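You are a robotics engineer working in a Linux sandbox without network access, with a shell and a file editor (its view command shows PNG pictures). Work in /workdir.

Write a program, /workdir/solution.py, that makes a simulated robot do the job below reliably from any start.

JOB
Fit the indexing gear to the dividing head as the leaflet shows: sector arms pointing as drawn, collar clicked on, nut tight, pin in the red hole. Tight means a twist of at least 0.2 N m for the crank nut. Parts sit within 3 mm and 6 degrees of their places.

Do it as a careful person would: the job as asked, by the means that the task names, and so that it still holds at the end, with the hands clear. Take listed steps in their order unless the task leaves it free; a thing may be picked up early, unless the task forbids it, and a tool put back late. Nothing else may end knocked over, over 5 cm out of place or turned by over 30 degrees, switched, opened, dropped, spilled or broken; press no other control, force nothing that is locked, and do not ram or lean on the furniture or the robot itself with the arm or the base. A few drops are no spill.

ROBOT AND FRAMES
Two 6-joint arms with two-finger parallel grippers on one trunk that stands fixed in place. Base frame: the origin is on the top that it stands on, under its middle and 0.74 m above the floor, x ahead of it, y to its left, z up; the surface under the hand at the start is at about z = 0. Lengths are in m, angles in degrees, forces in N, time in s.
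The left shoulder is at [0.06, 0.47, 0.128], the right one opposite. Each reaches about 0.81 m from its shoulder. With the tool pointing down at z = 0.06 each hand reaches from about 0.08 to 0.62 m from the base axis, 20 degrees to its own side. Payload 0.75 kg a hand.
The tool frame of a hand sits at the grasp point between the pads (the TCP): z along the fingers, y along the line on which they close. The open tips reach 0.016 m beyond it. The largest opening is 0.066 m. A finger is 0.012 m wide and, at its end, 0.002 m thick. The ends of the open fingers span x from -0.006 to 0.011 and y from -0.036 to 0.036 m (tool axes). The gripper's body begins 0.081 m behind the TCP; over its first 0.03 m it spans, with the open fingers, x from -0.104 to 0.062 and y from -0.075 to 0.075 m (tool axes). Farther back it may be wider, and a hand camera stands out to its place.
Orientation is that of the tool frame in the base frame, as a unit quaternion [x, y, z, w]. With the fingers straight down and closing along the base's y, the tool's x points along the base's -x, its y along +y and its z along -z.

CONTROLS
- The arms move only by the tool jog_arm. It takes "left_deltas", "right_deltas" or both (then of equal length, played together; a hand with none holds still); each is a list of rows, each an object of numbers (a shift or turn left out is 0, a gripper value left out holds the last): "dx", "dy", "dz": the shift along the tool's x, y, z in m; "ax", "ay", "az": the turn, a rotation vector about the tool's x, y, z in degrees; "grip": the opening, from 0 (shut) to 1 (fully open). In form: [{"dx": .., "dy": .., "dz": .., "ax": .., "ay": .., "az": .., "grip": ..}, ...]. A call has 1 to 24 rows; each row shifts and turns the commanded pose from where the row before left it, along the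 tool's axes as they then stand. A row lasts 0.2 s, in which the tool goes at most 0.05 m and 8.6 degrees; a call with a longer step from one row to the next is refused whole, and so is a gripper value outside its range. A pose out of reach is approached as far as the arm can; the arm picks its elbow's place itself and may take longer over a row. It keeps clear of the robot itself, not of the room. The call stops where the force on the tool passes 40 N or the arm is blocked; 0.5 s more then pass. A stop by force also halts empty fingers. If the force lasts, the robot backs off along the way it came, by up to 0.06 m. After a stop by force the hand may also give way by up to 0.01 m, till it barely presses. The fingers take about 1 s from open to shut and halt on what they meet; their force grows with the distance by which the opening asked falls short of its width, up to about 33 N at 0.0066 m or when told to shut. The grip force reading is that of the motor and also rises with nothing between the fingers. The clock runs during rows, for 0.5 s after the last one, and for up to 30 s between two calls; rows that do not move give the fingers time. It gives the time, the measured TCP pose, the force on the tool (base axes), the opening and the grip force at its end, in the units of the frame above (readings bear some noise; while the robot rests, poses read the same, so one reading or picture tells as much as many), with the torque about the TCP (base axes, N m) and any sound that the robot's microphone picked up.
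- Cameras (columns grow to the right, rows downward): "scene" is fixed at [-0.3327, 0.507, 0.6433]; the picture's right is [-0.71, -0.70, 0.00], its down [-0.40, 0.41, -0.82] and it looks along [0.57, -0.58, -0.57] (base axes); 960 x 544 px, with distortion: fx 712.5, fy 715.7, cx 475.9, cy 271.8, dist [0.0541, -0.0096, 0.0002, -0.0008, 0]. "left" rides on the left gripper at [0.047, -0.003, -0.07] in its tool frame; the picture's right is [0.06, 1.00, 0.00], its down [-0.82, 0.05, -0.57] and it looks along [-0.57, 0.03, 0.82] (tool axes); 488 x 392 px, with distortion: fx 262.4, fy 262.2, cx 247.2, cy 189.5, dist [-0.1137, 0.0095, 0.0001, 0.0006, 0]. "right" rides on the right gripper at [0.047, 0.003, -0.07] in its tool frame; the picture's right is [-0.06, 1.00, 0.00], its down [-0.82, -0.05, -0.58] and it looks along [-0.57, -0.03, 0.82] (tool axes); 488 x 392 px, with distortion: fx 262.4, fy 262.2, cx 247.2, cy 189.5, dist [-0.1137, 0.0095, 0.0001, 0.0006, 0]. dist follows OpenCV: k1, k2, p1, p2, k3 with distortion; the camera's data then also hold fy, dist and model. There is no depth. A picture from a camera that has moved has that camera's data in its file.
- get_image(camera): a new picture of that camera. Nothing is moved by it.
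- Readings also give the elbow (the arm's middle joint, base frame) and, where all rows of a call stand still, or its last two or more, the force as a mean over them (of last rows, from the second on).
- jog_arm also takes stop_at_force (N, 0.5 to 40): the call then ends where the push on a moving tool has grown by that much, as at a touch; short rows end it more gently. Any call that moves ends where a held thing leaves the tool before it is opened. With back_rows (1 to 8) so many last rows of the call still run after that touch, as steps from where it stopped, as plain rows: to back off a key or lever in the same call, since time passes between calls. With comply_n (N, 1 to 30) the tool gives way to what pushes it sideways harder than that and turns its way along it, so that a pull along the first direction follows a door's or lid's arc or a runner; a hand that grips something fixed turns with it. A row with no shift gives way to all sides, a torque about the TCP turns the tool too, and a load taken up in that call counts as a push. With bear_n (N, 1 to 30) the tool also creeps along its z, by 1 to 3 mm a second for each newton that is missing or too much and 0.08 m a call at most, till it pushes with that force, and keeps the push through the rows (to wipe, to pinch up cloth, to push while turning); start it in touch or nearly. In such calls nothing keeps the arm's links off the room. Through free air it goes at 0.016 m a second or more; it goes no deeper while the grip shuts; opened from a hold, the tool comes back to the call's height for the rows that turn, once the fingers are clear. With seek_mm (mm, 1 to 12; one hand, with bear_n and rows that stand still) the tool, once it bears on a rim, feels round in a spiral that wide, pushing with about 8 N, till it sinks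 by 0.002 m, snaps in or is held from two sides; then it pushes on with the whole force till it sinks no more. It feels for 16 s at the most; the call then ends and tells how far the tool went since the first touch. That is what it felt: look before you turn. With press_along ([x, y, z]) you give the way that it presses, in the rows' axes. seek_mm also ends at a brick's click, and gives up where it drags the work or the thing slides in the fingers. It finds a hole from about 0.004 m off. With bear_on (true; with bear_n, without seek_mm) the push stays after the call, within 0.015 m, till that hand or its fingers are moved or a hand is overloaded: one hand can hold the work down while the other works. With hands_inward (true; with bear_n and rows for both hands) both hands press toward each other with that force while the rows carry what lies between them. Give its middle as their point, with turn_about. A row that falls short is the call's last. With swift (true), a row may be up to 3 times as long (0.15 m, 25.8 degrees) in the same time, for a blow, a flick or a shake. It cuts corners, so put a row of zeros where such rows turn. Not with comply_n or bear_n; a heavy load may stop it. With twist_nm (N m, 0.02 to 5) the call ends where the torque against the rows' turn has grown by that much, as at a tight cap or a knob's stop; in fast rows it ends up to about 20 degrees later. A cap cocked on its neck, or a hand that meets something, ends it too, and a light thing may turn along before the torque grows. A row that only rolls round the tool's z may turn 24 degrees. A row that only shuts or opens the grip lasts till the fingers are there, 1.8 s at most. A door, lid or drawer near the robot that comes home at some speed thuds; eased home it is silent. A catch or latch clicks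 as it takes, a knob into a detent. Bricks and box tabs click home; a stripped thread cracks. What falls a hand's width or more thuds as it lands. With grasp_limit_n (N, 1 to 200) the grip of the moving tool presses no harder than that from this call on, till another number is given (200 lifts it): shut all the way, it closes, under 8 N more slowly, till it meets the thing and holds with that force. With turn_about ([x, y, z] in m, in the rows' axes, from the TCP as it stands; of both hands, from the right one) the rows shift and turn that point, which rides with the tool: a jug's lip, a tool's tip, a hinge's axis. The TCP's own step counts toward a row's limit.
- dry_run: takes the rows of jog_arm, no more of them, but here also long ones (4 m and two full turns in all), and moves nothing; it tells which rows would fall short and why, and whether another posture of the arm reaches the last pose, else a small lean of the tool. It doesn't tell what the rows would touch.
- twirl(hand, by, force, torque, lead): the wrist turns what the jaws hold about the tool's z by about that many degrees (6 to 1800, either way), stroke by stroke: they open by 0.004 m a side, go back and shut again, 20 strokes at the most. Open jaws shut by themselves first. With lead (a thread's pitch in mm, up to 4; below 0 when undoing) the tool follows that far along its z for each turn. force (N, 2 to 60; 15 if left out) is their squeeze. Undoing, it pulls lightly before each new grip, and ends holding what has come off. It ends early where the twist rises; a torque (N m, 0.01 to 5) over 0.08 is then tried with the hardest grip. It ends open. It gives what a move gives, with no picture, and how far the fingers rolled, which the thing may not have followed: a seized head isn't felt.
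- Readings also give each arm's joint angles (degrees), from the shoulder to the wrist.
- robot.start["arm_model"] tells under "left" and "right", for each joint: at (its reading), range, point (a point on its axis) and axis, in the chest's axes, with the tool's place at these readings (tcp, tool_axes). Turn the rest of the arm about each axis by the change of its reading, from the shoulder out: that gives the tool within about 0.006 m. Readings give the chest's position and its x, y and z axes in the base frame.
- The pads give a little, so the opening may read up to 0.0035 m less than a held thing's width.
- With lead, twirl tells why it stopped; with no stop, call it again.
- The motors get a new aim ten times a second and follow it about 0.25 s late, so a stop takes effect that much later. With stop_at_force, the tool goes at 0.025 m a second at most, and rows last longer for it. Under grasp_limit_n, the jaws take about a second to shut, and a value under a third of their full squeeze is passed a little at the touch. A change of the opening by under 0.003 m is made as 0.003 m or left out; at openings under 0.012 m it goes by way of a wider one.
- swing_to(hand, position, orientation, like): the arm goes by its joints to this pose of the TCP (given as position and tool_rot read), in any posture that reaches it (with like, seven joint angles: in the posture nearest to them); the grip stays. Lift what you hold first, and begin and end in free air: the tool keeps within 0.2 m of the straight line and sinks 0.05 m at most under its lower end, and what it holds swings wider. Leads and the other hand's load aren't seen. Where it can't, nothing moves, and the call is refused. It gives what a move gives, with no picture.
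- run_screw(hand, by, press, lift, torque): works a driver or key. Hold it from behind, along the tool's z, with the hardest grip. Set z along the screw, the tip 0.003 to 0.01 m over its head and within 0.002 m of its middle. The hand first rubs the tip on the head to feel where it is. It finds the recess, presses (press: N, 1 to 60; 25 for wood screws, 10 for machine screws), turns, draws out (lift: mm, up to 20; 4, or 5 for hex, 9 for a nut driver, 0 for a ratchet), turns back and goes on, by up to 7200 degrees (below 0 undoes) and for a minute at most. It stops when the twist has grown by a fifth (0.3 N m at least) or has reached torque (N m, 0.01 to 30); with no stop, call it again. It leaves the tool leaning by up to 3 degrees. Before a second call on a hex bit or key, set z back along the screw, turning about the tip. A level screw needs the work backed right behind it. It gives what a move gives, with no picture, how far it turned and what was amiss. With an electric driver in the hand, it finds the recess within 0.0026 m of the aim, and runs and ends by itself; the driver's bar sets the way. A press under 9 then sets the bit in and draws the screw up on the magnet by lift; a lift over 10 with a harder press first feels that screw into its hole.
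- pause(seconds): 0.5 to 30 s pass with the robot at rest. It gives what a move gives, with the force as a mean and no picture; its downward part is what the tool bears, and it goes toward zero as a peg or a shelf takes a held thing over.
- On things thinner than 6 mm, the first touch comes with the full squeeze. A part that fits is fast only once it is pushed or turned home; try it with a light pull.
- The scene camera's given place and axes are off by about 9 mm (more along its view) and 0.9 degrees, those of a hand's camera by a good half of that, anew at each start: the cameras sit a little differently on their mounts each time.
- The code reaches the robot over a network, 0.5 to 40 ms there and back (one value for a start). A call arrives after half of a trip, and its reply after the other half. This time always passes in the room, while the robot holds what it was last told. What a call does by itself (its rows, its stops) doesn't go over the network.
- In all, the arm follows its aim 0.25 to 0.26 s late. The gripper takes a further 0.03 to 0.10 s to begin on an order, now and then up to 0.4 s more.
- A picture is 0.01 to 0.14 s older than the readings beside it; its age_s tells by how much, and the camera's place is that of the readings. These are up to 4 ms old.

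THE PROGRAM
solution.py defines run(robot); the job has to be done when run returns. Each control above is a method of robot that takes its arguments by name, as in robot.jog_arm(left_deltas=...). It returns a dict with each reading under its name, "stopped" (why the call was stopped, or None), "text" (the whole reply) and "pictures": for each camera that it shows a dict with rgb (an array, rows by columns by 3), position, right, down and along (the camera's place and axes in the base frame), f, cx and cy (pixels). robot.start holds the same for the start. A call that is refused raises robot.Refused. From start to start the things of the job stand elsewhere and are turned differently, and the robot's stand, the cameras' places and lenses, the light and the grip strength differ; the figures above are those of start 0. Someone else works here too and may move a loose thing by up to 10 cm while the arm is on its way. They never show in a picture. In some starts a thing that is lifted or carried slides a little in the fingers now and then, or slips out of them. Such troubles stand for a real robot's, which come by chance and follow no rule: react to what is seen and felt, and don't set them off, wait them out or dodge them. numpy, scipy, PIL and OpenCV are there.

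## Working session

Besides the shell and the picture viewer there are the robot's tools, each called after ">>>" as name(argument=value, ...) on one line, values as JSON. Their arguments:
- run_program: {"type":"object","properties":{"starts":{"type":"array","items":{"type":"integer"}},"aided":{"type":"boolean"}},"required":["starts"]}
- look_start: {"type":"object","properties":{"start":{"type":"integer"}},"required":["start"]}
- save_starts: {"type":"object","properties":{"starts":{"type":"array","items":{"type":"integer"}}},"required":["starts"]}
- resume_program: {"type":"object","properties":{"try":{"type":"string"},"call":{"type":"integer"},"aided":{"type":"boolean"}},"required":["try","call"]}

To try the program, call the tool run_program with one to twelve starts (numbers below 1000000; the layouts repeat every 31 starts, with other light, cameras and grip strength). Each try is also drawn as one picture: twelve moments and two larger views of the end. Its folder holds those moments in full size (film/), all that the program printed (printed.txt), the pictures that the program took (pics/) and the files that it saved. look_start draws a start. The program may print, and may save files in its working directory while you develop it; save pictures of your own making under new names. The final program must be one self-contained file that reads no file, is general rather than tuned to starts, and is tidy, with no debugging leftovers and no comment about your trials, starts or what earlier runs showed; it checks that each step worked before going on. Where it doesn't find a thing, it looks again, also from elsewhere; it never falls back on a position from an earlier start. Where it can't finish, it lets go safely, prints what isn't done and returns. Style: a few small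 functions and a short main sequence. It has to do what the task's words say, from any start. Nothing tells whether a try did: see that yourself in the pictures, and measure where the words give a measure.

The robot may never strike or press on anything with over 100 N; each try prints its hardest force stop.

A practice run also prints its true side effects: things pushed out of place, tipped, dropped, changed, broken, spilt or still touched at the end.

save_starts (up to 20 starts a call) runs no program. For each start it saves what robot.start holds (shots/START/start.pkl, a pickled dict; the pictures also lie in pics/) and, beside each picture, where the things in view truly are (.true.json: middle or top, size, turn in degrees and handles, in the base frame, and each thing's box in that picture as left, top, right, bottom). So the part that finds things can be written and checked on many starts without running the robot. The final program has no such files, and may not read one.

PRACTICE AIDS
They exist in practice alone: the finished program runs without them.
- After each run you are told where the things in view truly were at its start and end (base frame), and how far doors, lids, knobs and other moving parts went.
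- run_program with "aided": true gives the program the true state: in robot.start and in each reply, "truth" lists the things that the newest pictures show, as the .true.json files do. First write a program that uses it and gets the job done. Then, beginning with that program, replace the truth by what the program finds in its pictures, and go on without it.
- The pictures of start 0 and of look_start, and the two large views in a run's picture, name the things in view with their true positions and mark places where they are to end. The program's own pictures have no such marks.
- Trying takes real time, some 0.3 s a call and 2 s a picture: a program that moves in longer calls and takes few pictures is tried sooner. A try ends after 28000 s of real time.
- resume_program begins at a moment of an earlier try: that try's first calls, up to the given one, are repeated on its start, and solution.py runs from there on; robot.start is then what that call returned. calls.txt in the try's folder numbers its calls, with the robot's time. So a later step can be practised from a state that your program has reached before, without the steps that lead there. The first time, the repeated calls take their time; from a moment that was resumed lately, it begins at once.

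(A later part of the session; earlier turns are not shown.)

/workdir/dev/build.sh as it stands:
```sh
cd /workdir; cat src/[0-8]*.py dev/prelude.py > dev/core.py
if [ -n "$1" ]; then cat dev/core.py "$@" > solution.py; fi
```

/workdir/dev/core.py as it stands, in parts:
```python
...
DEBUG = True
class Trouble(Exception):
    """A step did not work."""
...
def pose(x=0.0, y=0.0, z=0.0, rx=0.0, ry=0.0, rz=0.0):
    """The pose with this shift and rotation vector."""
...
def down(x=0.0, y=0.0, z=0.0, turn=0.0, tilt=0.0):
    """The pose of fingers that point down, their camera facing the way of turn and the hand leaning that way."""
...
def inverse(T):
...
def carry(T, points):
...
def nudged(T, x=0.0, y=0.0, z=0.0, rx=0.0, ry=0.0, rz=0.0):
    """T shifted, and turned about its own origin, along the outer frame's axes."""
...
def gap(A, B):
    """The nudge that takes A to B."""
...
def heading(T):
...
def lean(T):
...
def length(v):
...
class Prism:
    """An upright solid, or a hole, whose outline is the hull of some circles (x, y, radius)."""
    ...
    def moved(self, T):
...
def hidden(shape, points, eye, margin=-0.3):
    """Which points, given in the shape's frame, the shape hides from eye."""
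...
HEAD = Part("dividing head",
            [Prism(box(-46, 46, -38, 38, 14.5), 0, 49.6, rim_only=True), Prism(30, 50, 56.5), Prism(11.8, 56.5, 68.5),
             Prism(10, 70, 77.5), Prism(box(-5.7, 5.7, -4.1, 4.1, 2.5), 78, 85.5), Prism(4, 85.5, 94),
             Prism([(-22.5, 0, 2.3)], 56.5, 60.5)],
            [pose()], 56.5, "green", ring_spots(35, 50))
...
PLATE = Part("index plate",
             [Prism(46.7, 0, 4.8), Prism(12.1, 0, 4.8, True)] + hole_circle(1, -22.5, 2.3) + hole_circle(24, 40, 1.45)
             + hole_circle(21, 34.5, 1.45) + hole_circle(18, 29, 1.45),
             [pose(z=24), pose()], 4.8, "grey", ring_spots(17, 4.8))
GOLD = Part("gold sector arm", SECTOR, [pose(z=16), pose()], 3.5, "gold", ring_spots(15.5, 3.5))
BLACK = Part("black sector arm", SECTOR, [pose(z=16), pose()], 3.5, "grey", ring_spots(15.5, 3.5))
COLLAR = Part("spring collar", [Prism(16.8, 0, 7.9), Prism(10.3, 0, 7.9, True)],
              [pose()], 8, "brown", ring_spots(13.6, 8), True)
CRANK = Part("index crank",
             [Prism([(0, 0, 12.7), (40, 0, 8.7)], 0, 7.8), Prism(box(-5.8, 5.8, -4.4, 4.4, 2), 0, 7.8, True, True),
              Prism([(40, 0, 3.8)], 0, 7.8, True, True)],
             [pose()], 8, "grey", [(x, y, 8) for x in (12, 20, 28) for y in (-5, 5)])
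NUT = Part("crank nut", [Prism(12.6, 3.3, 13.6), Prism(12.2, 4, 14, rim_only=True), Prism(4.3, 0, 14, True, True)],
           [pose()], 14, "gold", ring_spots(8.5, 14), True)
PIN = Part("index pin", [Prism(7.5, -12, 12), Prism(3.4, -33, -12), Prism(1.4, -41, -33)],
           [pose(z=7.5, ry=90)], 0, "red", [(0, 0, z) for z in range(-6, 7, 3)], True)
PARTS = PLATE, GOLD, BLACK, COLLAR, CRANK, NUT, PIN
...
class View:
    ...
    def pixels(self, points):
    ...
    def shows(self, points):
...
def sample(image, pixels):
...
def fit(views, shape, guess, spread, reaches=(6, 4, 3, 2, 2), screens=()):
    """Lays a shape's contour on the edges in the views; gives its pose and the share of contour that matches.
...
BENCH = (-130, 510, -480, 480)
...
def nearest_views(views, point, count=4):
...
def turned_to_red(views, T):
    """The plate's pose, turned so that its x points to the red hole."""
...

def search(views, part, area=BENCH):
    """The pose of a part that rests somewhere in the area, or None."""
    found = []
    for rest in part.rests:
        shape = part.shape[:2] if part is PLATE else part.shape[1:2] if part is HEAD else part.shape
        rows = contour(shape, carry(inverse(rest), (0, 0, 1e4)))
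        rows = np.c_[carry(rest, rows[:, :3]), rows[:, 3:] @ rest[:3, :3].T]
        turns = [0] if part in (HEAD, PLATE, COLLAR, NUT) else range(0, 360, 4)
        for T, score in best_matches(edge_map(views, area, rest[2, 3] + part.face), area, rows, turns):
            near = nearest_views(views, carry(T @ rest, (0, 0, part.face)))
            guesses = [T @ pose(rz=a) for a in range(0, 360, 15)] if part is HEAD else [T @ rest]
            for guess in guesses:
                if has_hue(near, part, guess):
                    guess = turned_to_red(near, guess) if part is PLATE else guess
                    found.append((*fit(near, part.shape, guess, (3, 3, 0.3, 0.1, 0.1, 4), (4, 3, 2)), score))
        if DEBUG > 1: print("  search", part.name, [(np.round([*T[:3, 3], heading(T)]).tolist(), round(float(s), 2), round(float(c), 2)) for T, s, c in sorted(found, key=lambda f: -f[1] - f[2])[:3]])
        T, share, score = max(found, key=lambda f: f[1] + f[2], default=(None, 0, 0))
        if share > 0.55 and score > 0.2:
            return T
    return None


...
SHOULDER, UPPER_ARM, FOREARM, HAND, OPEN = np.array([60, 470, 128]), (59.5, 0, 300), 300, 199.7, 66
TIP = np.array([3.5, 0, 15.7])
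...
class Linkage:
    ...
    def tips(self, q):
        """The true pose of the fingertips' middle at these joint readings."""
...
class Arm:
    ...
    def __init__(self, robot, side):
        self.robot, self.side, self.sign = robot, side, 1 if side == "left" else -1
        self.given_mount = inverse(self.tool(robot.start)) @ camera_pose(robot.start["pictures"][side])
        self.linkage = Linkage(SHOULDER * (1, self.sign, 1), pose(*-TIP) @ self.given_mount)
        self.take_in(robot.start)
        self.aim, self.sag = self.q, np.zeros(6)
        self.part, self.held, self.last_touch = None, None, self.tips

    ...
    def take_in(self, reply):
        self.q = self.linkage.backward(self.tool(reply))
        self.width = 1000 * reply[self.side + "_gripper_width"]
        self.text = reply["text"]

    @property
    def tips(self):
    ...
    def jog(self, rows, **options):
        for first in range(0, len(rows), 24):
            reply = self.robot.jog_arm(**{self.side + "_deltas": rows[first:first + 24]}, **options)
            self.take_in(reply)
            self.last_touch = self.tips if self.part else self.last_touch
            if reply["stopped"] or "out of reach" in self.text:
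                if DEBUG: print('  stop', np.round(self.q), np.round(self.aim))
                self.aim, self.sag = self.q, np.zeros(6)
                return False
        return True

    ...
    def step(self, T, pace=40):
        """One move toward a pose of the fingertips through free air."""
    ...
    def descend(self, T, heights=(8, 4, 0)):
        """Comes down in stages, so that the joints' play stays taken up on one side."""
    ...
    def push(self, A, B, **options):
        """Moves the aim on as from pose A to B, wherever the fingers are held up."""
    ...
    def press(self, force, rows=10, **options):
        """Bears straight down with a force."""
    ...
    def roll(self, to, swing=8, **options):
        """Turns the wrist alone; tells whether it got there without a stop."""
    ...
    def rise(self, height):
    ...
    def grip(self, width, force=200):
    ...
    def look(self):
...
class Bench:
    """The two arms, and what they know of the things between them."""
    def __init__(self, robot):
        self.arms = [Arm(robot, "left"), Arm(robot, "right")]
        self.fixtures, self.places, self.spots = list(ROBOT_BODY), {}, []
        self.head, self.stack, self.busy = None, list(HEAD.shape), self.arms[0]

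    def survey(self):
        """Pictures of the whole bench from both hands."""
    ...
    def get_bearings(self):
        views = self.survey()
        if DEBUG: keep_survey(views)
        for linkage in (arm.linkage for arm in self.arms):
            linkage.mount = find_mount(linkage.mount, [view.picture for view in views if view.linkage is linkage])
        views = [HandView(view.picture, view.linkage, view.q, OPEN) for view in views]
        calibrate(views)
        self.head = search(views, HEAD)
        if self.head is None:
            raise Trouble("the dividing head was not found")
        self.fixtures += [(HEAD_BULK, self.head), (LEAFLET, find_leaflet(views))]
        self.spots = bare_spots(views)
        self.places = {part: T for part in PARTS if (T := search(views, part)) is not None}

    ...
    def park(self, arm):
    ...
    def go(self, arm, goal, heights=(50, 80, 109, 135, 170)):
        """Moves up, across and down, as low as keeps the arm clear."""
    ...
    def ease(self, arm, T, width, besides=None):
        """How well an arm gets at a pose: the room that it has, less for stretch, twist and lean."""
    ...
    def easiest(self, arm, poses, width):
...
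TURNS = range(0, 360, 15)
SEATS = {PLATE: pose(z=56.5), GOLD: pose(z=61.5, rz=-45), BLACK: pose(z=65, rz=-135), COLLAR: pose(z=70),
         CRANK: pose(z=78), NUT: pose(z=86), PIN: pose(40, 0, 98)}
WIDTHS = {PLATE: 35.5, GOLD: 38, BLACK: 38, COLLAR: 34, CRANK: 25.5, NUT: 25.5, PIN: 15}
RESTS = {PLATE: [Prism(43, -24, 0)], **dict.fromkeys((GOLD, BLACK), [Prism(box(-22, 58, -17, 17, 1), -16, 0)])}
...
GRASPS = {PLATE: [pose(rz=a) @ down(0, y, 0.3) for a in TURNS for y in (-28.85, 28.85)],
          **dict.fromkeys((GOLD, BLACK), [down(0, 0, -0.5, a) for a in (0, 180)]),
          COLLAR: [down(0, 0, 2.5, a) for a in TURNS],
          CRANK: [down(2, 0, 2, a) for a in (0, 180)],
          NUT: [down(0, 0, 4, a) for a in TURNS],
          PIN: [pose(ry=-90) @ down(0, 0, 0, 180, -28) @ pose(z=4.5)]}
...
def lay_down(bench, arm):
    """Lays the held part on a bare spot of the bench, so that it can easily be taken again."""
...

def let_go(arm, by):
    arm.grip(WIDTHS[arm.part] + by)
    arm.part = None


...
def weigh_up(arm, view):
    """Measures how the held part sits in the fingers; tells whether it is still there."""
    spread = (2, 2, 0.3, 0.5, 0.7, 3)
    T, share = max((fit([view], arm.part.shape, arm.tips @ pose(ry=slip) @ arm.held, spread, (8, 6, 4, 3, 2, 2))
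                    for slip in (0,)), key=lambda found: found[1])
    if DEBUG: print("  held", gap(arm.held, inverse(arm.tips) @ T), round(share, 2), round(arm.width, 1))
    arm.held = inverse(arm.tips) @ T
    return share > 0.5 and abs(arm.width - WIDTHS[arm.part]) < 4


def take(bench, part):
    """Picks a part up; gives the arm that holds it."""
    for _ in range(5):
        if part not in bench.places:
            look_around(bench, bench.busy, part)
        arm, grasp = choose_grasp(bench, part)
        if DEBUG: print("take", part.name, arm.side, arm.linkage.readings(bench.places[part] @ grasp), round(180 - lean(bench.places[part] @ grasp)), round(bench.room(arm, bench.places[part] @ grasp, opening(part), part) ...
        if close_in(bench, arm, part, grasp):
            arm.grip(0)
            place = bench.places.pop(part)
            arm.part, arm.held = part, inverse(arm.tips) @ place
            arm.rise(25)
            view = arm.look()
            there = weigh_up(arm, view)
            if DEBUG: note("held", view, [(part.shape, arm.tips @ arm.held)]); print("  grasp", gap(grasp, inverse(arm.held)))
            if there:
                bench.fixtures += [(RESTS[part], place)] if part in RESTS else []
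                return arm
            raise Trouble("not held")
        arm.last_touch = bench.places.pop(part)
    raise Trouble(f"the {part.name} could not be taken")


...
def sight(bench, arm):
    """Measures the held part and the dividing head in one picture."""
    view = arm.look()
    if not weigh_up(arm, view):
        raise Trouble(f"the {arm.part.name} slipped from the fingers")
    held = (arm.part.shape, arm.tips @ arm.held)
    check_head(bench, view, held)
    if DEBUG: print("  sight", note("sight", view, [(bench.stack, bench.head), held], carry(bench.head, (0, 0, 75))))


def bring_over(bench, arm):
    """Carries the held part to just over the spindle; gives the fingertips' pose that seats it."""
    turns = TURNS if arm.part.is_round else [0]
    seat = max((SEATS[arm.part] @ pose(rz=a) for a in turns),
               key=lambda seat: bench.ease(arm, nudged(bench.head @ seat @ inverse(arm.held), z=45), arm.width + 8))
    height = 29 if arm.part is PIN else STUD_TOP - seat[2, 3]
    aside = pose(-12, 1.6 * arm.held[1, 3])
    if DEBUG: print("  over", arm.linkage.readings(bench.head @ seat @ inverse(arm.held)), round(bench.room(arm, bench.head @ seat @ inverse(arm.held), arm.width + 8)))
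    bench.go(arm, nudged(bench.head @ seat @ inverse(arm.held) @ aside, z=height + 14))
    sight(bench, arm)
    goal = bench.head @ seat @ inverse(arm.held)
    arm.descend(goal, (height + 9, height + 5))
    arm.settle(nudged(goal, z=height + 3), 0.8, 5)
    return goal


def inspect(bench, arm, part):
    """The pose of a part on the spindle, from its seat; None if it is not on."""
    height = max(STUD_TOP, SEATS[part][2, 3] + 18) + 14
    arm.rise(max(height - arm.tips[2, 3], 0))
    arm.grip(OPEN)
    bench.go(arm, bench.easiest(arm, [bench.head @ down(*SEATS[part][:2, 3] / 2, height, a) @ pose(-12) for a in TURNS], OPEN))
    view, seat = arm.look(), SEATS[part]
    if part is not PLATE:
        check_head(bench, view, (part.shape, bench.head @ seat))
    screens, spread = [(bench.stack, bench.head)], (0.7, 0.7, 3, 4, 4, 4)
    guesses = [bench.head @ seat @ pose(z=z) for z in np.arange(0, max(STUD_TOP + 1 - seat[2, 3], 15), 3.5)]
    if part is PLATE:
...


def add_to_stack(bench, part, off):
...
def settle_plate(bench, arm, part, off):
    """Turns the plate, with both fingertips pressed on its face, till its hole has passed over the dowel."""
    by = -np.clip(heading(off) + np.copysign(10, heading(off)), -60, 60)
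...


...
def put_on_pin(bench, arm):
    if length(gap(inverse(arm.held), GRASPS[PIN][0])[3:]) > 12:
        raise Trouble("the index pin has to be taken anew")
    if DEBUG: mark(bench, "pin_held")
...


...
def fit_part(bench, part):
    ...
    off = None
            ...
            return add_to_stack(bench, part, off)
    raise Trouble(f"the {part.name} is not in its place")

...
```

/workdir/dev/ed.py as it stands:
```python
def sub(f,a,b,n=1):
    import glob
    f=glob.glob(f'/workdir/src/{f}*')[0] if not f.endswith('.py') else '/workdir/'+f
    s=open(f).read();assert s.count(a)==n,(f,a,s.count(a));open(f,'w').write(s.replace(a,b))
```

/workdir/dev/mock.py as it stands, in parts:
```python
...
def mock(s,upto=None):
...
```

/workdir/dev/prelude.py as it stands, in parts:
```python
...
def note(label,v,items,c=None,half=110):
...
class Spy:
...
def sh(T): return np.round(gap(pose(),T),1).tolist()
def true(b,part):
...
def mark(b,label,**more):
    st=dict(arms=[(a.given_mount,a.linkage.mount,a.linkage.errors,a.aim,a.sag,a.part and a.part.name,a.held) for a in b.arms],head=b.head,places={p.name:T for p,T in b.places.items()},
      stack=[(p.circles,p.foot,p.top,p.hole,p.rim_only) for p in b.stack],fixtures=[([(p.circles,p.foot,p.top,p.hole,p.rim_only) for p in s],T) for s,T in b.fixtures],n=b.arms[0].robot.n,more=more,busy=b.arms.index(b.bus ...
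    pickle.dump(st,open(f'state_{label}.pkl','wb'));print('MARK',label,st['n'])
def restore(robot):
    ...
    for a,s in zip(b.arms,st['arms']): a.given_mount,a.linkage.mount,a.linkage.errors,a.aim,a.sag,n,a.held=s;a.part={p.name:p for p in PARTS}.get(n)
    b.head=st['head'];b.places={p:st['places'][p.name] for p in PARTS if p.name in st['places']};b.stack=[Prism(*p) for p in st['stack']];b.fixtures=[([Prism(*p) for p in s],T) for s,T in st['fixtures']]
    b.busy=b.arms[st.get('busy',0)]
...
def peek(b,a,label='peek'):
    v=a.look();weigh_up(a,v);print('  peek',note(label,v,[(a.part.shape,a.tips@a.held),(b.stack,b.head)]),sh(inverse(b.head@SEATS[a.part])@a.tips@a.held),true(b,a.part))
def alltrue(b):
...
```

>>> resume_program(try="030_start0", call=490, aided=true)

```text
start 0: the program ran to its end; ended at 1145 s after 342 calls; force stops 0; side effects: dv pin is still touched; picture: runs/031_start0/film.png
truly, at the start (base frame, m): index plate middle [0.275, 0.201, 0.027], turned -17.0 degrees; gold sector arm middle [0.323, -0.137, 0.022], turned -106.0 degrees; black sector arm middle [0.301, -0.214, 0.022], turned -106.0 degrees; index crank middle [0.345, 0.005, 0.004], turned 87.0 degrees; index pin middle [0.107, -0.005, 0.008], turned -148.0 degrees; spring collar middle [0.175, 0.25, 0.004], turned 20.0 degrees; crank nut middle [0.08, 0.123, 0.007], turned -113.0 degrees; arm rest middle [0.313, -0.172, 0.008], turned -106.0 degrees; disc rest middle [0.275, 0.201, 0.012], turned -52.0 degrees; leaflet middle [0.522, 0.043, 0.133], turned -88.0 degrees; pin block middle [0.11, -0.3, 0.015], turned -90.0 degrees
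truly, at the end (base frame, m): index plate middle [0.19, 0.01, 0.059], turned -90.0 degrees; gold sector arm middle [0.18, 0.001, 0.067], turned -136.0 degrees; black sector arm middle [0.181, 0.02, 0.071], turned 134.0 degrees; index crank middle [0.19, -0.008, 0.082], turned -92.0 degrees; index pin middle [0.188, -0.029, 0.117], turned -74.0 degrees; spring collar middle [0.19, 0.01, 0.074], turned -11.0 degrees; crank nut middle [0.19, 0.01, 0.093], turned -122.0 degrees; arm rest middle [0.313, -0.172, 0.008], turned -106.0 degrees; disc rest middle [0.275, 0.201, 0.012], turned -52.0 degrees; pin block middle [0.11, -0.3, 0.015], turned -90.0 degrees; leaflet middle [0.522, 0.043, 0.133], turned -88.0 degrees
0.3 -0.6 19.4]
   peck 1 [ 0.5 -0.9  3.5] [ 0.3 -0.7 23.3]
   peck 2 [-0.8  0.4  2.3] [-0.8  0.1 22.2]
   peck 3 [ 0.  -0.4  0.2] [ 0.3 -0.1 21.2]
   peck 4 [0.3 0.2 1.3] [-0.1 -0.4 21.5]
   peck 5 [ 0.4 -0.1  3.1] [ 1.1 -0.8 23.5]
   peck 6 [ 0.1 -0.   1.1] [ 0.1  0.3 21.4]
   peck 7 [-0.3 -0.1  1. ] [-0.5 -0.6 21.7]
   peck 8 [-0.4  1.1  1.9] [ 0.3  0.2 21.6]
   peck 9 [-0.1  0.3  1.5] [-0.6  0.5 22.3]
   peck 10 [-0.4  0.   1.6] [ 0.1 -1.3 21.2]
   peck 11 [0.4 0.2 1.4] [ 0.4  0.1 21.6]
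   peck 12 [ 0.5 -0.  -0.1] [-0.4 -0.5 20.8]
   peck 13 [-0.   0.1  1.2] [ 1.1 -0.5 22. ]
   peck 14 [0.2 0.4 1.5] [-0.3  1.  22.2]
   peck 15 [ 0.3  0.1 -0.9] [ 0.1 -0.9 17.9]
  held [-0.   0.1  0.  -0.2  0.2  0.2] 0.75 14.3
  peek 8 [0.8, 0.3, 17.1, -0.4, -0.3, -77.0] [([0.189, -0.03, 0.1], -74.0, 2, [0.073, 0.127])]
  held [ 0.   0.1 -0.  -0.1 -0.  -0.3] 0.82 14.3
  peek 9 [0.1, 0.2, 5.1, -0.3, -0.0, -76.8] [([0.189, -0.03, 0.088], -74.0, 2, [0.061, 0.115])]
[ 0.3 -0.3  5.6  0.   0.1  0.1]
[ 0.4 -0.5  1.1 -0.1 -0.1  0.1]
[ 0.3 -0.4  1.1 -0.3  0.3  0.2]
  held [-0.  -0.2 -0.1  0.  -0.2  0.2] 0.64 14.3
  peek 10 [0.3, 0.6, 0.7, -0.0, -0.4, -76.9] [([0.189, -0.03, 0.084], -74.0, 2, [0.057, 0.11])]
pla(190,10,59|-90,0) gol(180,1,67|-136,0) bla(181,20,71|134,0) cra(190,-8,82|-91,0) pin(189,-30,84|-74,2) col(190,10,74|-11,0) nut(190,10,93|-122,0)
  held [-0.  -0.1  0.1 -0.2  0.2  0.5] 0.69 14.3
  head [-0.2 -0.2 -0.4 -0.   0.   0.1] 0.85
  sight 11
   peck 0 [-0.1 -0.   0.7] [ 0.2 -0.4 21.2]
   peck 1 [ 0.2 -0.2  1.1] [ 0.  -0.2 21.7]
   peck 2 [ 0.4 -0.5  1.8] [ 0.4 -0.8 22.8]
   peck 3 [ 0.2 -0.9  0.3] [ 0.  -0.8 18.9]
   peck 4 [-0.2 -0.   1.1] [-0.3 -0.2 21.6]
   peck 5 [0.  0.1 0.5] [-0.1 -0.2 18.1]
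  held [-0.   0.1  0.  -0.2  0.3  0. ] 0.61 14.3
  peek 12 [0.3, 0.1, 17.7, 0.0, -0.5, -78.0] [([0.189, -0.03, 0.1], -74.0, 2, [0.073, 0.127])]
  held [ 0.  -0.  -0.  -0.  -0.  -0.1] 0.75 14.3
  peek 13 [-0.1, 0.3, 5.6, -0.6, -0.0, -77.9] [([0.189, -0.03, 0.088], -74.0, 2, [0.061, 0.115])]
[ 0.4 -0.2  2.8 -0.4  0.  -0.2]
[ 0.4 -0.2  2.8 -0.3  0.  -0.1]
[ 0.2 -0.4  1.6 -0.2 -0.2 -0. ]
  held [-0.  -0.2 -0.2  0.2 -0.5  0.2] 0.66 14.3
  peek 14 [0.3, 0.3, 1.5, 0.6, 0.1, -77.9] [([0.189, -0.03, 0.084], -74.0, 2, [0.057, 0.111])]
pla(190,10,59|-90,0) gol(180,1,67|-136,0) bla(181,20,71|134,0) cra(190,-8,82|-91,0) pin(189,-30,84|-74,2) col(190,10,74|-11,0) nut(190,10,93|-122,0)
  held [ 0.   0.1  0.2 -0.1  0.3  0.4] 0.69 14.3
  head [-0.2 -0.2 -0.  -0.   0.  -0. ] 0.88
  sight 15
```

```bash
cd /workdir && grep -v "held" runs/031_start0/printed.txt | cut -c1-200 | head -40
```

```text
   peck 0 [-0.2 -0.2  1.2] [-0.2 -0.3 20.9]
   peck 1 [-0.1 -0.7  2. ] [-0.1 -0.6 21.2]
   peck 2 [0.1 0.1 1.6] [-0.1 -0.3 20.8]
   peck 3 [-0.4 -0.1  1.5] [ 0.   0.4 21.4]
   peck 4 [0.  0.1 0.7] [ 0.  -0.  20.8]
   peck 5 [-0.6  0.3  1.1] [-0.   0.1 20.9]
   peck 6 [ 0.1 -0.6  1.7] [-0.2 -0.1 22.8]
   peck 7 [0.  0.4 1.2] [ 0.  -0.6 21. ]
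   peck 8 [-0.3 -0.8  0.9] [ 0.4 -0.4 20.9]
   peck 9 [ 0.6 -0.5  3.6] [-0.2 -0.4 23. ]
   peck 10 [-0.1 -0.3  2.1] [ 0.3 -1.1 23.2]
   peck 11 [-2.3 -0.   0.2] [-2.   1.  20.5]
   peck 12 [-0.   0.3  1.7] [-1.  -0.3 22.5]
   peck 13 [-0.1 -0.6  2.1] [ 0.8 -0.8 23.1]
   peck 14 [ 0.1 -0.5  1.6] [-1.2  0.  22. ]
   peck 15 [-0.  -0.4  2.2] [-0.2 -1.2 23.2]
   peck 16 [-2.   0.   0.9] [-1.2  0.6 21.7]
   peck 17 [-0.2  0.1  0.5] [-1.4  0.3 21.4]
   peck 18 [ 0.2 -0.1  2.1] [ 1.  -1.  23.1]
   peck 19 [-1.  0.  1.] [-1.4  0.7 20.1]
  peek 0 [-1.3, 0.8, 19.7, 0.7, -1.6, -76.5] [([0.19, -0.03, 0.102], -74.0, 1, [0.076, 0.129])]
  peek 1 [-0.8, 0.9, 5.1, 0.1, -1.4, -76.8] [([0.19, -0.03, 0.088], -74.0, 0, [0.061, 0.115])]
[-1.2 -0.1  5.3  0.4  0.3 -0.1]
[-1.2  0.1  1.2  0.   0.3 -0.2]
[-1.2  0.1  1.1 -0.1  0.2 -0.1]
  peek 2 [-0.7, 1.0, 0.5, 0.8, -1.7, -77.0] [([0.19, -0.03, 0.083], -74.0, 0, [0.057, 0.11])]
pla(190,10,59|-90,0) gol(180,0,67|-136,0) bla(181,20,71|134,0) cra(190,-8,82|-91,0) pin(190,-30,83|-74,0) col(190,10,74|-11,0) nut(190,10,93|-123,0)
  head [-0.1  0.2  0.3 -0.1 -0.  -0.8] 0.84
  sight 3
   peck 0 [ 0.4 -0.5  0.6] [ 0.5 -0.6 21.5]
   peck 1 [-0.5 -0.   1.3] [-0.7  0.2 22.4]
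   peck 2 [ 1.  -0.6  0.3] [ 1.7 -0.4 21. ]
   peck 3 [-1.2 -0.1  1.4] [-1.   0.1 22.4]
   peck 4 [ 1.3 -1.7  4.4] [ 0.8 -1.8 25.4]
   peck 5 [ 0.8 -0.7  0.3] [ 1.4 -0.5 18.6]
   peck 6 [-0.8 -0.4  1.5] [-1.   0.1 22.5]
   peck 7 [-0.5  0.2  1.4] [-0.6 -0.2 22.4]
   peck 8 [0.1 0.2 1.7] [ 0.3  0.5 21.4]
   peck 9 [-0.5 -0.9  1.7] [-1.3 -0.8 22.5]
   peck 10 [-0.   0.4  0.6] [ 0.4 -0.6 21.4]
```

```bash
cd /workdir; cat dev/tr.py dev/mock.py; cat > /tmp/k.py <<'E'
from core import *
from tr import *
import glob
for f in sorted(glob.glob('runs/01[234]*/survey.pkl')):
    views=survey(f)
    H=search(views,HEAD);near=nearest_views(views,carry(H,(0,0,56)),6)
    out=[]
    for a in (0,180):
        T=H@pose(rz=a)
        out.append(round(fit(near,HEAD.shape[-1:],T,(0.5,)*2+(0.01,)*4,(2,2),[(HEAD.shape[:-1],T)])[1],2))
        pts=carry(T,[(x,y,30) for x in(-5,0,5) for y in (55,60,65)])
        out.append(round(float(np.median([np.median(sample(v.rgb,v.pixels(pts)[None])[0]/v.white) for v in views if v.shows(pts).all() and not hidden(HEAD.shape,carry(inverse(T),pts),carry(inverse(T),v.T[:3,3])).any()])),2))
    print(f,round(heading(H)),out)
E
./py /tmp/k.py | grep runs
```

```text
import json,pickle,glob,numpy as np
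from core import *
OFF={'gold sector arm':-13.5,'black sector arm':-13.5,'index crank':-18}
def truth(s):
    T={}
    for c in ['scene','left','right']:
        for t in json.load(open(f'/workdir/shots/{s%31}/pics/000_{c}.true.json'))['things']: T[t['name']]=t
    if s%31==17: T['index crank']=dict(centre=[.063,-.168,.004],yaw=-81,foot_top_z=[0,0])
    o={}
    for n,t in T.items():
        P=pose(t['centre'][0]*1e3,t['centre'][1]*1e3,t['foot_top_z'][0]*1e3,rz=t['yaw'])@pose(OFF.get(n,0))
        if n=='index pin':P=P@pose(y=-14.5,rz=-90)@pose(z=7.5,ry=90)
        if n=='leaflet':P=P@pose(y=-96.5,rz=90)
        o[n]=P
    return o
def survey(f,cal=True):
    log=pickle.load(open(f,'rb'));V=[]
    for h,sg in(('left',1),('right',-1)):
        ls=[l for l in log if l[0]==h];L=Linkage(SHOULDER*(1,sg,1),find_mount(ls[0][3],[l[1] for l in ls]))
        V+=[HandView(l[1],L,l[2],66) for l in ls]
    if cal:calibrate(V)
    return V
from tr import *
import core
core.DEBUG=False
class Fake:
    def __init__(s): s.start=pickle.load(open('/workdir/shots/0/start.pkl','rb'))
def mock(s,upto=None):
    b=Bench(Fake());t=truth(s)
    b.head=pose(140,10,rz=-90) if s==28 else pose(160,40,rz=90) if s==21 else pose(190,10,rz=-90)
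    b.fixtures+=[(HEAD_BULK,b.head)]
    if 'leaflet' in t and s!=21:b.fixtures+=[(LEAFLET,t['leaflet']@pose(ry=-54))]
    b.places={p:t[p.name] for p in PARTS if p.name in t}
    for p in PARTS:
        if p is upto: break
        P=b.places.pop(p)
        if p in RESTS:b.fixtures.append((RESTS[p],P))
        add_to_stack(b,p,pose())
    return b
runs/012_start0/survey.pkl -90 [0.0, 0.32, 0.0, 0.63]
runs/012_start1/survey.pkl -90 [0.0, 0.29, 0.0, 0.64]
runs/012_start13/survey.pkl -90 [0.0, 0.31, 0.0, 0.66]
runs/012_start2/survey.pkl -90 [0.0, 0.29, 0.0, 0.8]
runs/012_start3/survey.pkl -90 [0.0, 0.31, 0.0, 0.79]
runs/012_start5/survey.pkl -90 [0.0, 0.31, 0.0, 0.8]
runs/012_start9/survey.pkl -90 [0.0, 0.29, 0.0, 0.82]
runs/014_start0/survey.pkl -90 [0.0, 0.31, 0.0, 0.66]
```

```bash
cd /workdir && cat > /tmp/e.py <<'E'
from ed import sub
sub('35','''def search(views, part, area=BENCH):''','''def turned_to_nose(views, T):
    """The head's pose, turned half round if need be, so that its y points to the dark spindle nose."""
    def brightness(T):
        nose = carry(T, (0, 60, 30))
        return np.mean([sample(view.rgb, view.pixels([[nose]])) / view.white for view in nearest_views(views, nose, 8)])

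    return min((T, T @ pose(rz=180)), key=brightness)


def search(views, part, area=BENCH):''')
sub('60','''        self.head = search(views, HEAD)
        if self.head is None:
            raise Trouble("the dividing head was not found")
''','''        head = search(views, HEAD)
        if head is None:
            raise Trouble("the dividing head was not found")
        self.head = turned_to_nose(views, head)
''')
sub('60','''        self.head, self.stack, self.busy = None, list(HEAD.shape), self.arms[0]
''','''        self.head, self.fitted, self.busy = None, {HEAD: HEAD.shape}, self.arms[0]

    @property
    def stack(self):
        """The shape of the head with all that is fitted to it."""
        return sum(self.fitted.values(), [])
''')
sub('50','''        self.take_in(robot.start)
''','''        self.replies = ""
        self.take_in(robot.start)
''')
sub('50','''        self.text = reply["text"]
''','''        self.twist = reply[self.side + "_ft_torque"][2]
        self.replies += reply["text"]
''')
sub('50','''"out of reach" in self.text''','''"out of reach" in reply["text"]''')
sub('dev/prelude.py','''stack=[(p.circles,p.foot,p.top,p.hole,p.rim_only) for p in b.stack],''','''fitted={k.name:[(p.circles,p.foot,p.top,p.hole,p.rim_only) for p in s] for k,s in b.fitted.items()},''')
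sub('dev/prelude.py','''b.stack=[Prism(*p) for p in st['stack']];''','''b.fitted={k:[Prism(*p) for p in st['fitted'][k.name]] for k in (HEAD,*PARTS) if k.name in st['fitted']} if 'fitted' in st else {HEAD:[Prism(*p) for p in st['stack']]};''')
E
./py /tmp/e.py; cat > src/75_fit.py <<'E'
# ---------------------------------------------------------------- looking at the spindle

STUD_TOP = 95


def find_head(bench, view, screen):
    """The head's pose in a view; only the plate's holes tell its height and lean better than the arm does."""
    spread = (2, 2, 1, 0.3, 0.3, 1) if PLATE in bench.fitted else (2, 2, 0.04, 0.02, 0.02, 0.2)
    T, share = fit([view], bench.stack, bench.head, spread, screens=[screen])
    if DEBUG: print("  head", gap(bench.head, T), round(share, 2))
    return T if share > 0.5 else bench.head


def sight(bench, arm):
    """Measures the held part and the dividing head in one picture."""
    view = arm.look()
    weigh_up(arm, view)
    bench.head = find_head(bench, view, (arm.part.shape, arm.tips @ arm.held))
    if DEBUG: print("  sight", note("sight", view, [(bench.stack, bench.head), (arm.part.shape, arm.tips @ arm.held)], carry(bench.head, (0, 0, 75))))


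def views_of_seat(bench, arm, part):
    """Two pictures of a part's seat from different sides, placed by what they show of the head."""
    height = max(STUD_TOP, SEATS[part][2, 3] + 20, *(prism.top for prism in bench.stack)) + 16
    arm.rise(max(height - arm.tips[2, 3], 0))
    arm.grip(OPEN)
    poses, views = [bench.head @ down(*SEATS[part][:2, 3] / 2, height, a) @ pose(-15) for a in TURNS], []
    for _ in range(2):
        bench.go(arm, bench.easiest(arm, poses, OPEN))
        poses = [T for T in poses if abs(gap(arm.tips, T)[5]) > 95]
        views.append(view := arm.look())
        if part is not PLATE:
            view.T = bench.head @ inverse(find_head(bench, view, (part.shape, bench.head @ SEATS[part]))) @ view.T
    return views


def inspect(bench, arm, part):
    """The pose of a part on the spindle, from its seat; None if it is not on."""
    views, seat = views_of_seat(bench, arm, part), bench.head @ SEATS[part]
    screens, spread = [(bench.stack, bench.head)], (0.7, 0.7, 3, 4, 4, 0.01 if part.is_round else 4)
    guesses = [seat @ pose(z=z) for z in np.arange(0, RIMS[part][0] + 3, 3.5)]
    if part is PLATE:
        guesses = [turned_to_red(views, fit(views, part.shape[:1], T, spread, (10, 6, 4, 2))[0]) for T in guesses]
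    elif not part.is_round:
        guesses = [T @ pose(rz=a) for T in guesses[:5] for a in range(0, 360, 10)]
    T, share = max((fit(views, part.shape, T, spread, screens=screens) for T in guesses), key=lambda found: found[1])
    if DEBUG: print("  inspect", part.name, [note("inspect", view, [(part.shape, T), screens[0]]) for view in views], sh(inverse(seat) @ T), round(share, 2), alltrue(bench))
    return inverse(seat) @ T if share > 0.5 else None


def is_level(off):
    return length(off[:2, 3]) < 3 and abs(off[2, 3]) < 2 and lean(off) < 4


def is_seated(off):
    return off is not None and is_level(off) and abs(heading(off)) < 3.5


# ---------------------------------------------------------------- putting parts on

# The heights over its seat at which a part may catch on an edge of the spindle, the crank or the plate.
RIMS = {PLATE: [38.5], GOLD: [33.5, 7], BLACK: [30, 3.5], COLLAR: [25, 7.5], CRANK: [17, 7.5], NUT: [9], PIN: [29, 21, 4.5]}


def bring_over(bench, arm):
    """Carries the held part to just over the spindle; gives the fingertips' pose that seats it."""
    turns, height = TURNS if arm.part.is_round else [0], RIMS[arm.part][0]
    seat = max((SEATS[arm.part] @ pose(rz=a) for a in turns),
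               key=lambda seat: bench.ease(arm, nudged(bench.head @ seat @ inverse(arm.held), z=45), arm.width + 8))
    aside = pose(-12, 1.6 * arm.held[1, 3])
    bench.go(arm, nudged(bench.head @ seat @ inverse(arm.held) @ aside, z=height + 14))
    sight(bench, arm)
    goal = bench.head @ seat @ inverse(arm.held)
    arm.descend(goal, (height + 9, height + 5))
    arm.settle(nudged(goal, z=height + 3), 0.8, 5)
    return goal


def thread(arm, goal, rim, pecks=10):
    """Feels the held part past a rim, with light touches that spread out round the aim."""
    for k in range(pecks):
        spot = nudged(goal, *carry(pose(rz=137.5 * k), (0.4 * np.sqrt(k), 0, rim)))
        arm.step(nudged(spot, z=3), 3)
        arm.settle(nudged(spot, z=2), 0.8, 3)
        arm.descend(spot, (-2, -6))
        if DEBUG: print("   peck", k, rim, gap(goal, arm.tips)[:3])
        if arm.tips[2, 3] < spot[2, 3] - 2:
            break


def put_on_plate(bench, arm):
    arm.descend(bring_over(bench, arm), (35, 28.5))
    let_go(arm, 3.5)


def put_on_sector(bench, arm):
    arm.descend(bring_over(bench, arm), (22, 14, 9, 4, 0))
    if DEBUG: peek(bench, arm)
    let_go(arm, 4)


def put_on_collar(bench, arm):
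    arm.descend(bring_over(bench, arm), (20, 14, 11, 6, 1))
    if DEBUG: peek(bench, arm)
    let_go(arm, 6)


def put_on_crank(bench, arm):
    goal = bring_over(bench, arm)
    for rim in RIMS[CRANK]:
        thread(arm, goal, rim)
    if DEBUG: peek(bench, arm)
    let_go(arm, 6)


def put_on_nut(bench, arm):
    goal = bring_over(bench, arm)
    arm.descend(goal, (10, 8, 6.5))
    if DEBUG: peek(bench, arm)
    let_go(arm, 9)


def put_on_pin(bench, arm):
    if length(gap(inverse(arm.held), GRASPS[PIN][0])[3:]) > 12:
        raise Trouble("the index pin has to be taken anew")
    goal = bring_over(bench, arm)
    for rim in RIMS[PIN][1:]:
        thread(arm, goal, rim)
    if DEBUG: peek(bench, arm)
    let_go(arm, 10)
    arm.step(arm.tips @ pose(z=-20), 8)


# ---------------------------------------------------------------- working parts home

def come_down(bench, arm, poses, width, heights=(12, 7, 3, 0)):
    """Brings the fingers, opened to a width, down to the easiest of some poses on the head."""
    goal = bench.easiest(arm, [bench.head @ T for T in poses], width)
    bench.go(arm, nudged(goal, z=max(STUD_TOP + 30 - goal[2, 3], 25)))
    arm.grip(width)
    arm.descend(goal, heights)
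    return goal


def settle_plate(bench, arm, part, off):
    """Turns the plate, with both fingertips pressed on its face, till its hole has passed over the dowel."""
    by = -np.clip(heading(off) + np.copysign(10, heading(off)), -60, 60)
    face = (SEATS[part] @ off)[2, 3] + part.face
    start = come_down(bench, arm, [down(0, 0, face - 4, a - by / 2) for a in (0, 180)], OPEN, (16, 9, 0))
    arm.push(start, nudged(start, rz=by))


def settle_sector(bench, arm, part, off):
    """Leads a sector arm by its pointer to where it is to point; one that is caught is taken by its ring."""
    if not is_level(off):
        return jiggle(bench, arm, part, off)
    start = come_down(bench, arm, [SEATS[part] @ pose(rz=heading(off)) @ down(42, 0, 0, a) for a in (0, 180)], 14)
    arm.grip(0)
    for turn in np.linspace(0, -heading(off), int(abs(heading(off)) / 10) + 2)[1:]:
        arm.step(bench.head @ pose(rz=turn) @ inverse(bench.head) @ start, 3)
    arm.grip(14)


def jiggle(bench, arm, part, off):
    """Takes hold of a part that is caught on a rim and feels it on down."""
    grasps = [down(0, 0, 2, a) for a in TURNS] if part is PIN else GRASPS[part]
    place = SEATS[part] @ pose(*off[:3, 3], rz=heading(off))
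    start = come_down(bench, arm, [place @ grasp for grasp in grasps], WIDTHS[part] + 8)
    arm.grip(0)
    thread(arm, bench.head @ SEATS[part] @ inverse(bench.head @ place) @ start, RIMS[part][-1])
    arm.grip(WIDTHS[part] + 6)


def settle_collar(bench, arm, part, off):
    """Presses on the collar's face, harder each time, till it is heard to snap."""
    come_down(bench, arm, [down(0, 0, (SEATS[part] @ off)[2, 3] + part.face - 1, a) for a in TURNS], 25)
    for force in (12, 19, 24, 28, 30):
        arm.press(force)
        if arm.replies.rfind("snap") > arm.replies.rfind("heard: pop"):
            return True
    return False


def settle_crank(bench, arm, part, off):
    if off[2, 3] > 5 or abs(heading(off)) > 6:
        return jiggle(bench, arm, part, off)
    come_down(bench, arm, [down(0, 0, (SEATS[part] @ off)[2, 3] + part.face - 1, a) for a in (0, 180)], 16)
    arm.press(6)


def settle_nut(bench, arm, part, off):
    """Runs the nut down in strokes of the wrist; tells whether it has taken the full twist."""
    for stroke in range(12):
        arm.grip(36)
        arm.roll(-130)
        turn = heading(inverse(bench.head) @ arm.tips) + 180
        goal = bench.head @ down(0, 0, max(89.5, 86 + off[2, 3] - stroke), turn) @ pose(TIP[0])
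        arm.descend(goal, () if stroke else (24, 16, 8))
        arm.settle(goal, 0.9, 4)
        arm.grip(0)
        if abs(arm.width - WIDTHS[part]) > 4:
            return False
        for _ in range(0 if arm.roll(130, 4, twist_nm=0.2) else 6):
            arm.roll(arm.aim[5] + 2)
            if DEBUG: print("   twist", stroke, arm.twist, round(arm.aim[5] - arm.q[5], 1), round(arm.tips[2, 3], 1))
            if arm.twist > 0.38:
                return True
    return False


STEPS = {PLATE: (put_on_plate, settle_plate), GOLD: (put_on_sector, settle_sector), BLACK: (put_on_sector, settle_sector),
         COLLAR: (put_on_collar, settle_collar), CRANK: (put_on_crank, settle_crank), NUT: (put_on_nut, settle_nut),
         PIN: (put_on_pin, jiggle)}


def fit_part(bench, part):
    """Puts a part on, unless it is on already, and works it home, looking at it after every move."""
    put_on, settle = STEPS[part]
    off = inspect(bench, bench.busy, part) if bench.fitted.pop(part, None) else None
    is_fast = False
    for _ in range(10):
        if is_seated(off) and (is_fast or part not in (COLLAR, NUT)):
            if part is PLATE:
                bench.head = bench.head @ SEATS[part] @ off @ inverse(SEATS[part] @ pose(rz=heading(off)))
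            bench.fitted[part] = [prism.moved(SEATS[part] @ pose(rz=heading(off))) for prism in part.shape]
            return
        try:
            is_fast = put_on(bench, take(bench, part)) if off is None else settle(bench, bench.busy, part, off)
        except Trouble as trouble:
            print(trouble)
            if put_away(bench, bench.busy):
                continue
        if part is NUT and off is not None: bench.busy.grip(36)
        off = inspect(bench, bench.busy, part)
    raise Trouble(f"the {part.name} is not in its place")


E
cat > /tmp/e.py <<'E'
from ed import sub
sub('70','''def let_go(arm, by):''','''def put_away(bench, arm):
    """Lays down what the hand still holds; tells whether it held anything."""
    if arm.part and arm.width > WIDTHS[arm.part] - 6:
        lay_down(bench, arm)
        return True
    arm.part = None
    return False


def let_go(arm, by):''')
sub('70','''    """Measures how the held part sits in the fingers; tells whether it is still there."""''','''    """Measures how the held part sits in the fingers."""''')
sub('70','''    arm.held = inverse(arm.tips) @ T
    return share > 0.5 and abs(arm.width - WIDTHS[arm.part]) < 4
''','''    if share < 0.45 or abs(arm.width - WIDTHS[arm.part]) > 4:
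        if DEBUG: print("  lost", note("lost", view, [(arm.part.shape, T)]))
        raise Trouble(f"the {arm.part.name} has slipped")
    arm.held = inverse(arm.tips) @ T
''')
sub('70','''            arm.rise(25)
            view = arm.look()
            there = weigh_up(arm, view)
            if DEBUG: note("held", view, [(part.shape, arm.tips @ arm.held)]); print("  grasp", gap(grasp, inverse(arm.held)))
            if there:
                bench.fixtures += [(RESTS[part], place)] if part in RESTS else []
                return arm
            raise Trouble("not held")
''','''            bench.fixtures += [(RESTS[part], place)] if part in RESTS else []
            arm.rise(25)
            weigh_up(arm, arm.look())
            return arm
''')
sub('dev/mock.py','add_to_stack(b,p,pose())','b.fitted[p]=[q.moved(SEATS[p]) for q in p.shape]')
sub('dev/prelude.py','''    v=a.look();weigh_up(a,v);print('  peek',note(label,v,[(a.part.shape,a.tips@a.held),(b.stack,b.head)]),sh(inverse(b.head@SEATS[a.part])@a.tips@a.held),true(b,a.part))''','''    v=a.look();print('  peek',note(label,v,[(a.part.shape,a.tips@a.held),(b.stack,b.head)]),sh(inverse(b.head@SEATS[a.part])@a.tips@a.held),true(b,a.part))''')
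E
./py /tmp/e.py; cat > dev/m1.py <<'E'
def run(robot):
    import time
    if 'STATE' in globals(): b,more=restore(Spy(robot))
    else: b=Bench(Spy(robot));b.get_bearings();mark(b,'surveyed');more={}
    try:
        for k,p in enumerate(STEPS):
            if k>=more.get('done',0): fit_part(b,p);mark(b,str(k+1),done=k+1)
    except Trouble as t:
        print('FAILED',t)
    finally:
        print(' '*3000)
    for a in b.arms: b.park(a)
    print([p.name[:9] for p in b.fitted][-1])
E
sh dev/build.sh dev/m1.py
```

```text
(no output)
```

>>> run_program(starts=[1,2,3,5], aided=true)

```text
start 1: the program ran to its end; ended at 940 s after 530 calls; force stops 0; side effects: none; picture: runs/032_start1/film.png
truly, at the start (base frame, m): index plate middle [0.209, 0.21, 0.027], turned -93.0 degrees; gold sector arm middle [0.283, -0.129, 0.022], turned -91.0 degrees; black sector arm middle [0.282, -0.209, 0.022], turned -91.0 degrees; index crank middle [0.203, -0.369, 0.004], turned -28.0 degrees; index pin middle [0.304, -0.029, 0.008], turned -44.0 degrees; spring collar middle [0.23, 0.32, 0.004], turned -86.0 degrees; crank nut middle [0.275, 0.04, 0.007], turned -145.0 degrees; leaflet middle [0.467, 0.041, 0.133], turned -88.0 degrees; arm rest middle [0.282, -0.166, 0.008], turned -91.0 degrees; disc rest middle [0.209, 0.21, 0.012], turned -128.0 degrees; pin block middle [0.11, -0.3, 0.015], turned -90.0 degrees
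truly, at the end (base frame, m): index plate middle [0.19, 0.01, 0.059], turned -90.0 degrees; gold sector arm middle [0.178, 0.016, 0.067], turned 151.0 degrees; black sector arm middle [0.18, 0.02, 0.071], turned 134.0 degrees; index crank middle [0.203, -0.369, 0.004], turned -28.0 degrees; index pin middle [0.304, -0.029, 0.008], turned -44.0 degrees; spring collar middle [0.19, 0.01, 0.074], turned -117.0 degrees; crank nut middle [0.275, 0.04, 0.007], turned -145.0 degrees; pin block middle [0.11, -0.3, 0.015], turned -90.0 degrees; disc rest middle [0.209, 0.21, 0.012], turned -128.0 degrees; arm rest middle [0.282, -0.166, 0.008], turned -91.0 degrees; leaflet middle [0.467, 0.041, 0.133], turned -88.0 degrees
                                                                                                                                                                                                                                                                                                                                                                                                                                                                                                                                                                                                                                                                                                                                                                                                                                                                                                                                                                                                                                                                                                                                                                                                                                                                                                                                                                                                                                                                                                                                                                                                                                                                                                                                      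                                                                                                                                                                                                                                                                                                                                                                                                                                                                                                                                                                                                                                                                                                                                                                                                                                                   
spring co

start 2: the program ran to its end; ended at 1967 s after 1263 calls; force stops 0; side effects: none; picture: runs/032_start2/film.png
truly, at the start (base frame, m): index plate middle [0.232, 0.265, 0.027], turned -37.0 degrees; gold sector arm middle [0.234, -0.213, 0.022], turned -100.0 degrees; black sector arm middle [0.221, -0.291, 0.022], turned -100.0 degrees; index crank middle [0.312, -0.211, 0.004], turned 44.0 degrees; index pin middle [0.175, -0.124, 0.008], turned -12.0 degrees; spring collar middle [0.262, 0.158, 0.004], turned 105.0 degrees; crank nut middle [0.176, 0.118, 0.007], turned 48.0 degrees; leaflet middle [0.477, -0.011, 0.133], turned -96.0 degrees; arm rest middle [0.228, -0.248, 0.008], turned -100.0 degrees; disc rest middle [0.232, 0.265, 0.012], turned -72.0 degrees; pin block middle [0.11, -0.3, 0.015], turned -90.0 degrees
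truly, at the end (base frame, m): index plate middle [0.19, 0.01, 0.059], turned -89.0 degrees; gold sector arm middle [0.182, -0.001, 0.067], turned -128.0 degrees; black sector arm middle [0.18, 0.019, 0.071], turned 135.0 degrees; index crank middle [0.312, -0.211, 0.004], turned 44.0 degrees; index pin middle [0.175, -0.124, 0.008], turned -12.0 degrees; spring collar middle [0.209, 0.092, 0.009], turned 79.0 degrees; crank nut middle [0.176, 0.118, 0.007], turned 48.0 degrees; disc rest middle [0.231, 0.265, 0.012], turned -72.0 degrees; arm rest middle [0.228, -0.248, 0.008], turned -100.0 degrees; pin block middle [0.11, -0.3, 0.015], turned -90.0 degrees
                                                                                                                                                                                                                                                                                                                                                                                                                                                                                                                                                                                                                                                                                                                                                                                                                                                                                                                                                                                                                                                                                                                                                                                                                                                                                                                                                                                                                                                                                                                                                                                                                                                                                                                                                                                                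                                                                                                                                                                                                                                                                                                                                                                                                                                                                                                                                                                                                                                                                                                                                                                                         
black sec

start 3: the program crashed; ended at 336 s after 212 calls; force stops 3, the hardest at 50 N; side effects: none; picture: runs/032_start3/film.png
truly, at the start (base frame, m): index plate middle [0.236, 0.185, 0.027], turned -71.0 degrees; gold sector arm middle [0.268, -0.123, 0.022], turned -57.0 degrees; black sector arm middle [0.311, -0.191, 0.022], turned -57.0 degrees; index crank middle [0.292, -0.002, 0.004], turned -163.0 degrees; index pin middle [0.274, -0.35, 0.008], turned -40.0 degrees; spring collar middle [0.228, 0.351, 0.004], turned -49.0 degrees; crank nut middle [0.159, 0.298, 0.007], turned -55.0 degrees; leaflet middle [0.469, -0.098, 0.133], turned -93.0 degrees; arm rest middle [0.287, -0.154, 0.008], turned -57.0 degrees; disc rest middle [0.236, 0.185, 0.012], turned -106.0 degrees; pin block middle [0.11, -0.3, 0.015], turned -90.0 degrees
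truly, at the end (base frame, m): index plate middle [0.19, 0.01, 0.059], turned -91.0 degrees; gold sector arm middle [0.18, 0.019, 0.067], turned 135.0 degrees; black sector arm middle [0.199, 0.02, 0.071], turned 48.0 degrees; index crank middle [0.292, -0.002, 0.004], turned -163.0 degrees; spring collar middle [0.228, 0.351, 0.004], turned -49.0 degrees; crank nut middle [0.159, 0.298, 0.007], turned -55.0 degrees; disc rest middle [0.236, 0.185, 0.012], turned -106.0 degrees; arm rest middle [0.287, -0.154, 0.008], turned -57.0 degrees; leaflet middle [0.469, -0.098, 0.133], turned -93.0 degrees; pin block middle [0.11, -0.3, 0.015], turned -90.0 degrees
                                                                                                                                                                                                                                                                                                                                                                                                                                                                                                                                                                                                                                                                                                                                                                                                                                                                                                                                                                                                                                                                                                                                                                                                                                                                                                                                                                                                                                                                                                                                                                                          
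   [212 jog_arm] stopped in row 3 (right hand): the force on the tool passed its limit at 50 N (the readings are from after the stop); the commanded pose is now the measured one
  stop [ 75.  32.  70.  -3.  80. -58.] [ 12. -21. 119.  -3.  85.  13.]
Traceback (most recent call last):
  File "solution.py", line 1215, in run
    for a in b.arms: b.park(a)
                     ~~~~~~^^^
  File "solution.py", line 748, in park
    self.go(arm, goal)
    ~~~~~~~^^^^^^^^^^^
  File "solution.py", line 768, in go
    arm.step(T, 20 if arm.part else 40)
    ~~~~~~~~^^^^^^^^^^^^^^^^^^^^^^^^^^^
  File "solution.py", line 611, in step
    raise Trouble(f"the {self.side} arm was stopped on its way")
<run_path>.Trouble: the right arm was stopped on its way

start 5: the program ran to its end; ended at 352 s after 196 calls; force stops 0; side effects: none; picture: runs/032_start5/film.png
truly, at the start (base frame, m): index plate middle [0.292, 0.233, 0.027], turned -68.0 degrees; gold sector arm middle [0.308, -0.167, 0.022], turned -123.0 degrees; black sector arm middle [0.264, -0.234, 0.022], turned -123.0 degrees; index crank middle [0.199, 0.139, 0.004], turned -108.0 degrees; index pin middle [0.001, -0.29, 0.008], turned 164.0 degrees; spring collar middle [0.052, 0.191, 0.004], turned -13.0 degrees; crank nut middle [0.136, 0.308, 0.007], turned 136.0 degrees; disc rest middle [0.292, 0.233, 0.012], turned -103.0 degrees; leaflet middle [0.471, -0.006, 0.133], turned -90.0 degrees; arm rest middle [0.288, -0.198, 0.008], turned -123.0 degrees; pin block middle [0.11, -0.3, 0.015], turned -90.0 degrees
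truly, at the end (base frame, m): index plate middle [0.19, 0.009, 0.068], turned -88.0 degrees; gold sector arm middle [0.308, -0.167, 0.022], turned -123.0 degrees; black sector arm middle [0.264, -0.234, 0.022], turned -123.0 degrees; index crank middle [0.199, 0.139, 0.004], turned -108.0 degrees; index pin middle [0.001, -0.29, 0.008], turned 164.0 degrees; spring collar middle [0.052, 0.191, 0.004], turned -13.0 degrees; crank nut middle [0.136, 0.308, 0.007], turned 136.0 degrees; disc rest middle [0.292, 0.233, 0.012], turned -103.0 degrees; pin block middle [0.11, -0.3, 0.015], turned -90.0 degrees; arm rest middle [0.288, -0.198, 0.008], turned -123.0 degrees
                                                                                                                                                                                                                                                                                                                                                                                                                                                                                                                                                                                                                                                                                                                                                                                                                                                                                                                                                                                                                                                                                                                                                                                                                                                                                                                                                                                                                                                                                                                                                                                                                                                                                                                                                                                         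                                                                                                                                                                                                                                                                                                                                                                                                                                                                                                                                                                                                                                                                                                                                                                                                
dividing
```

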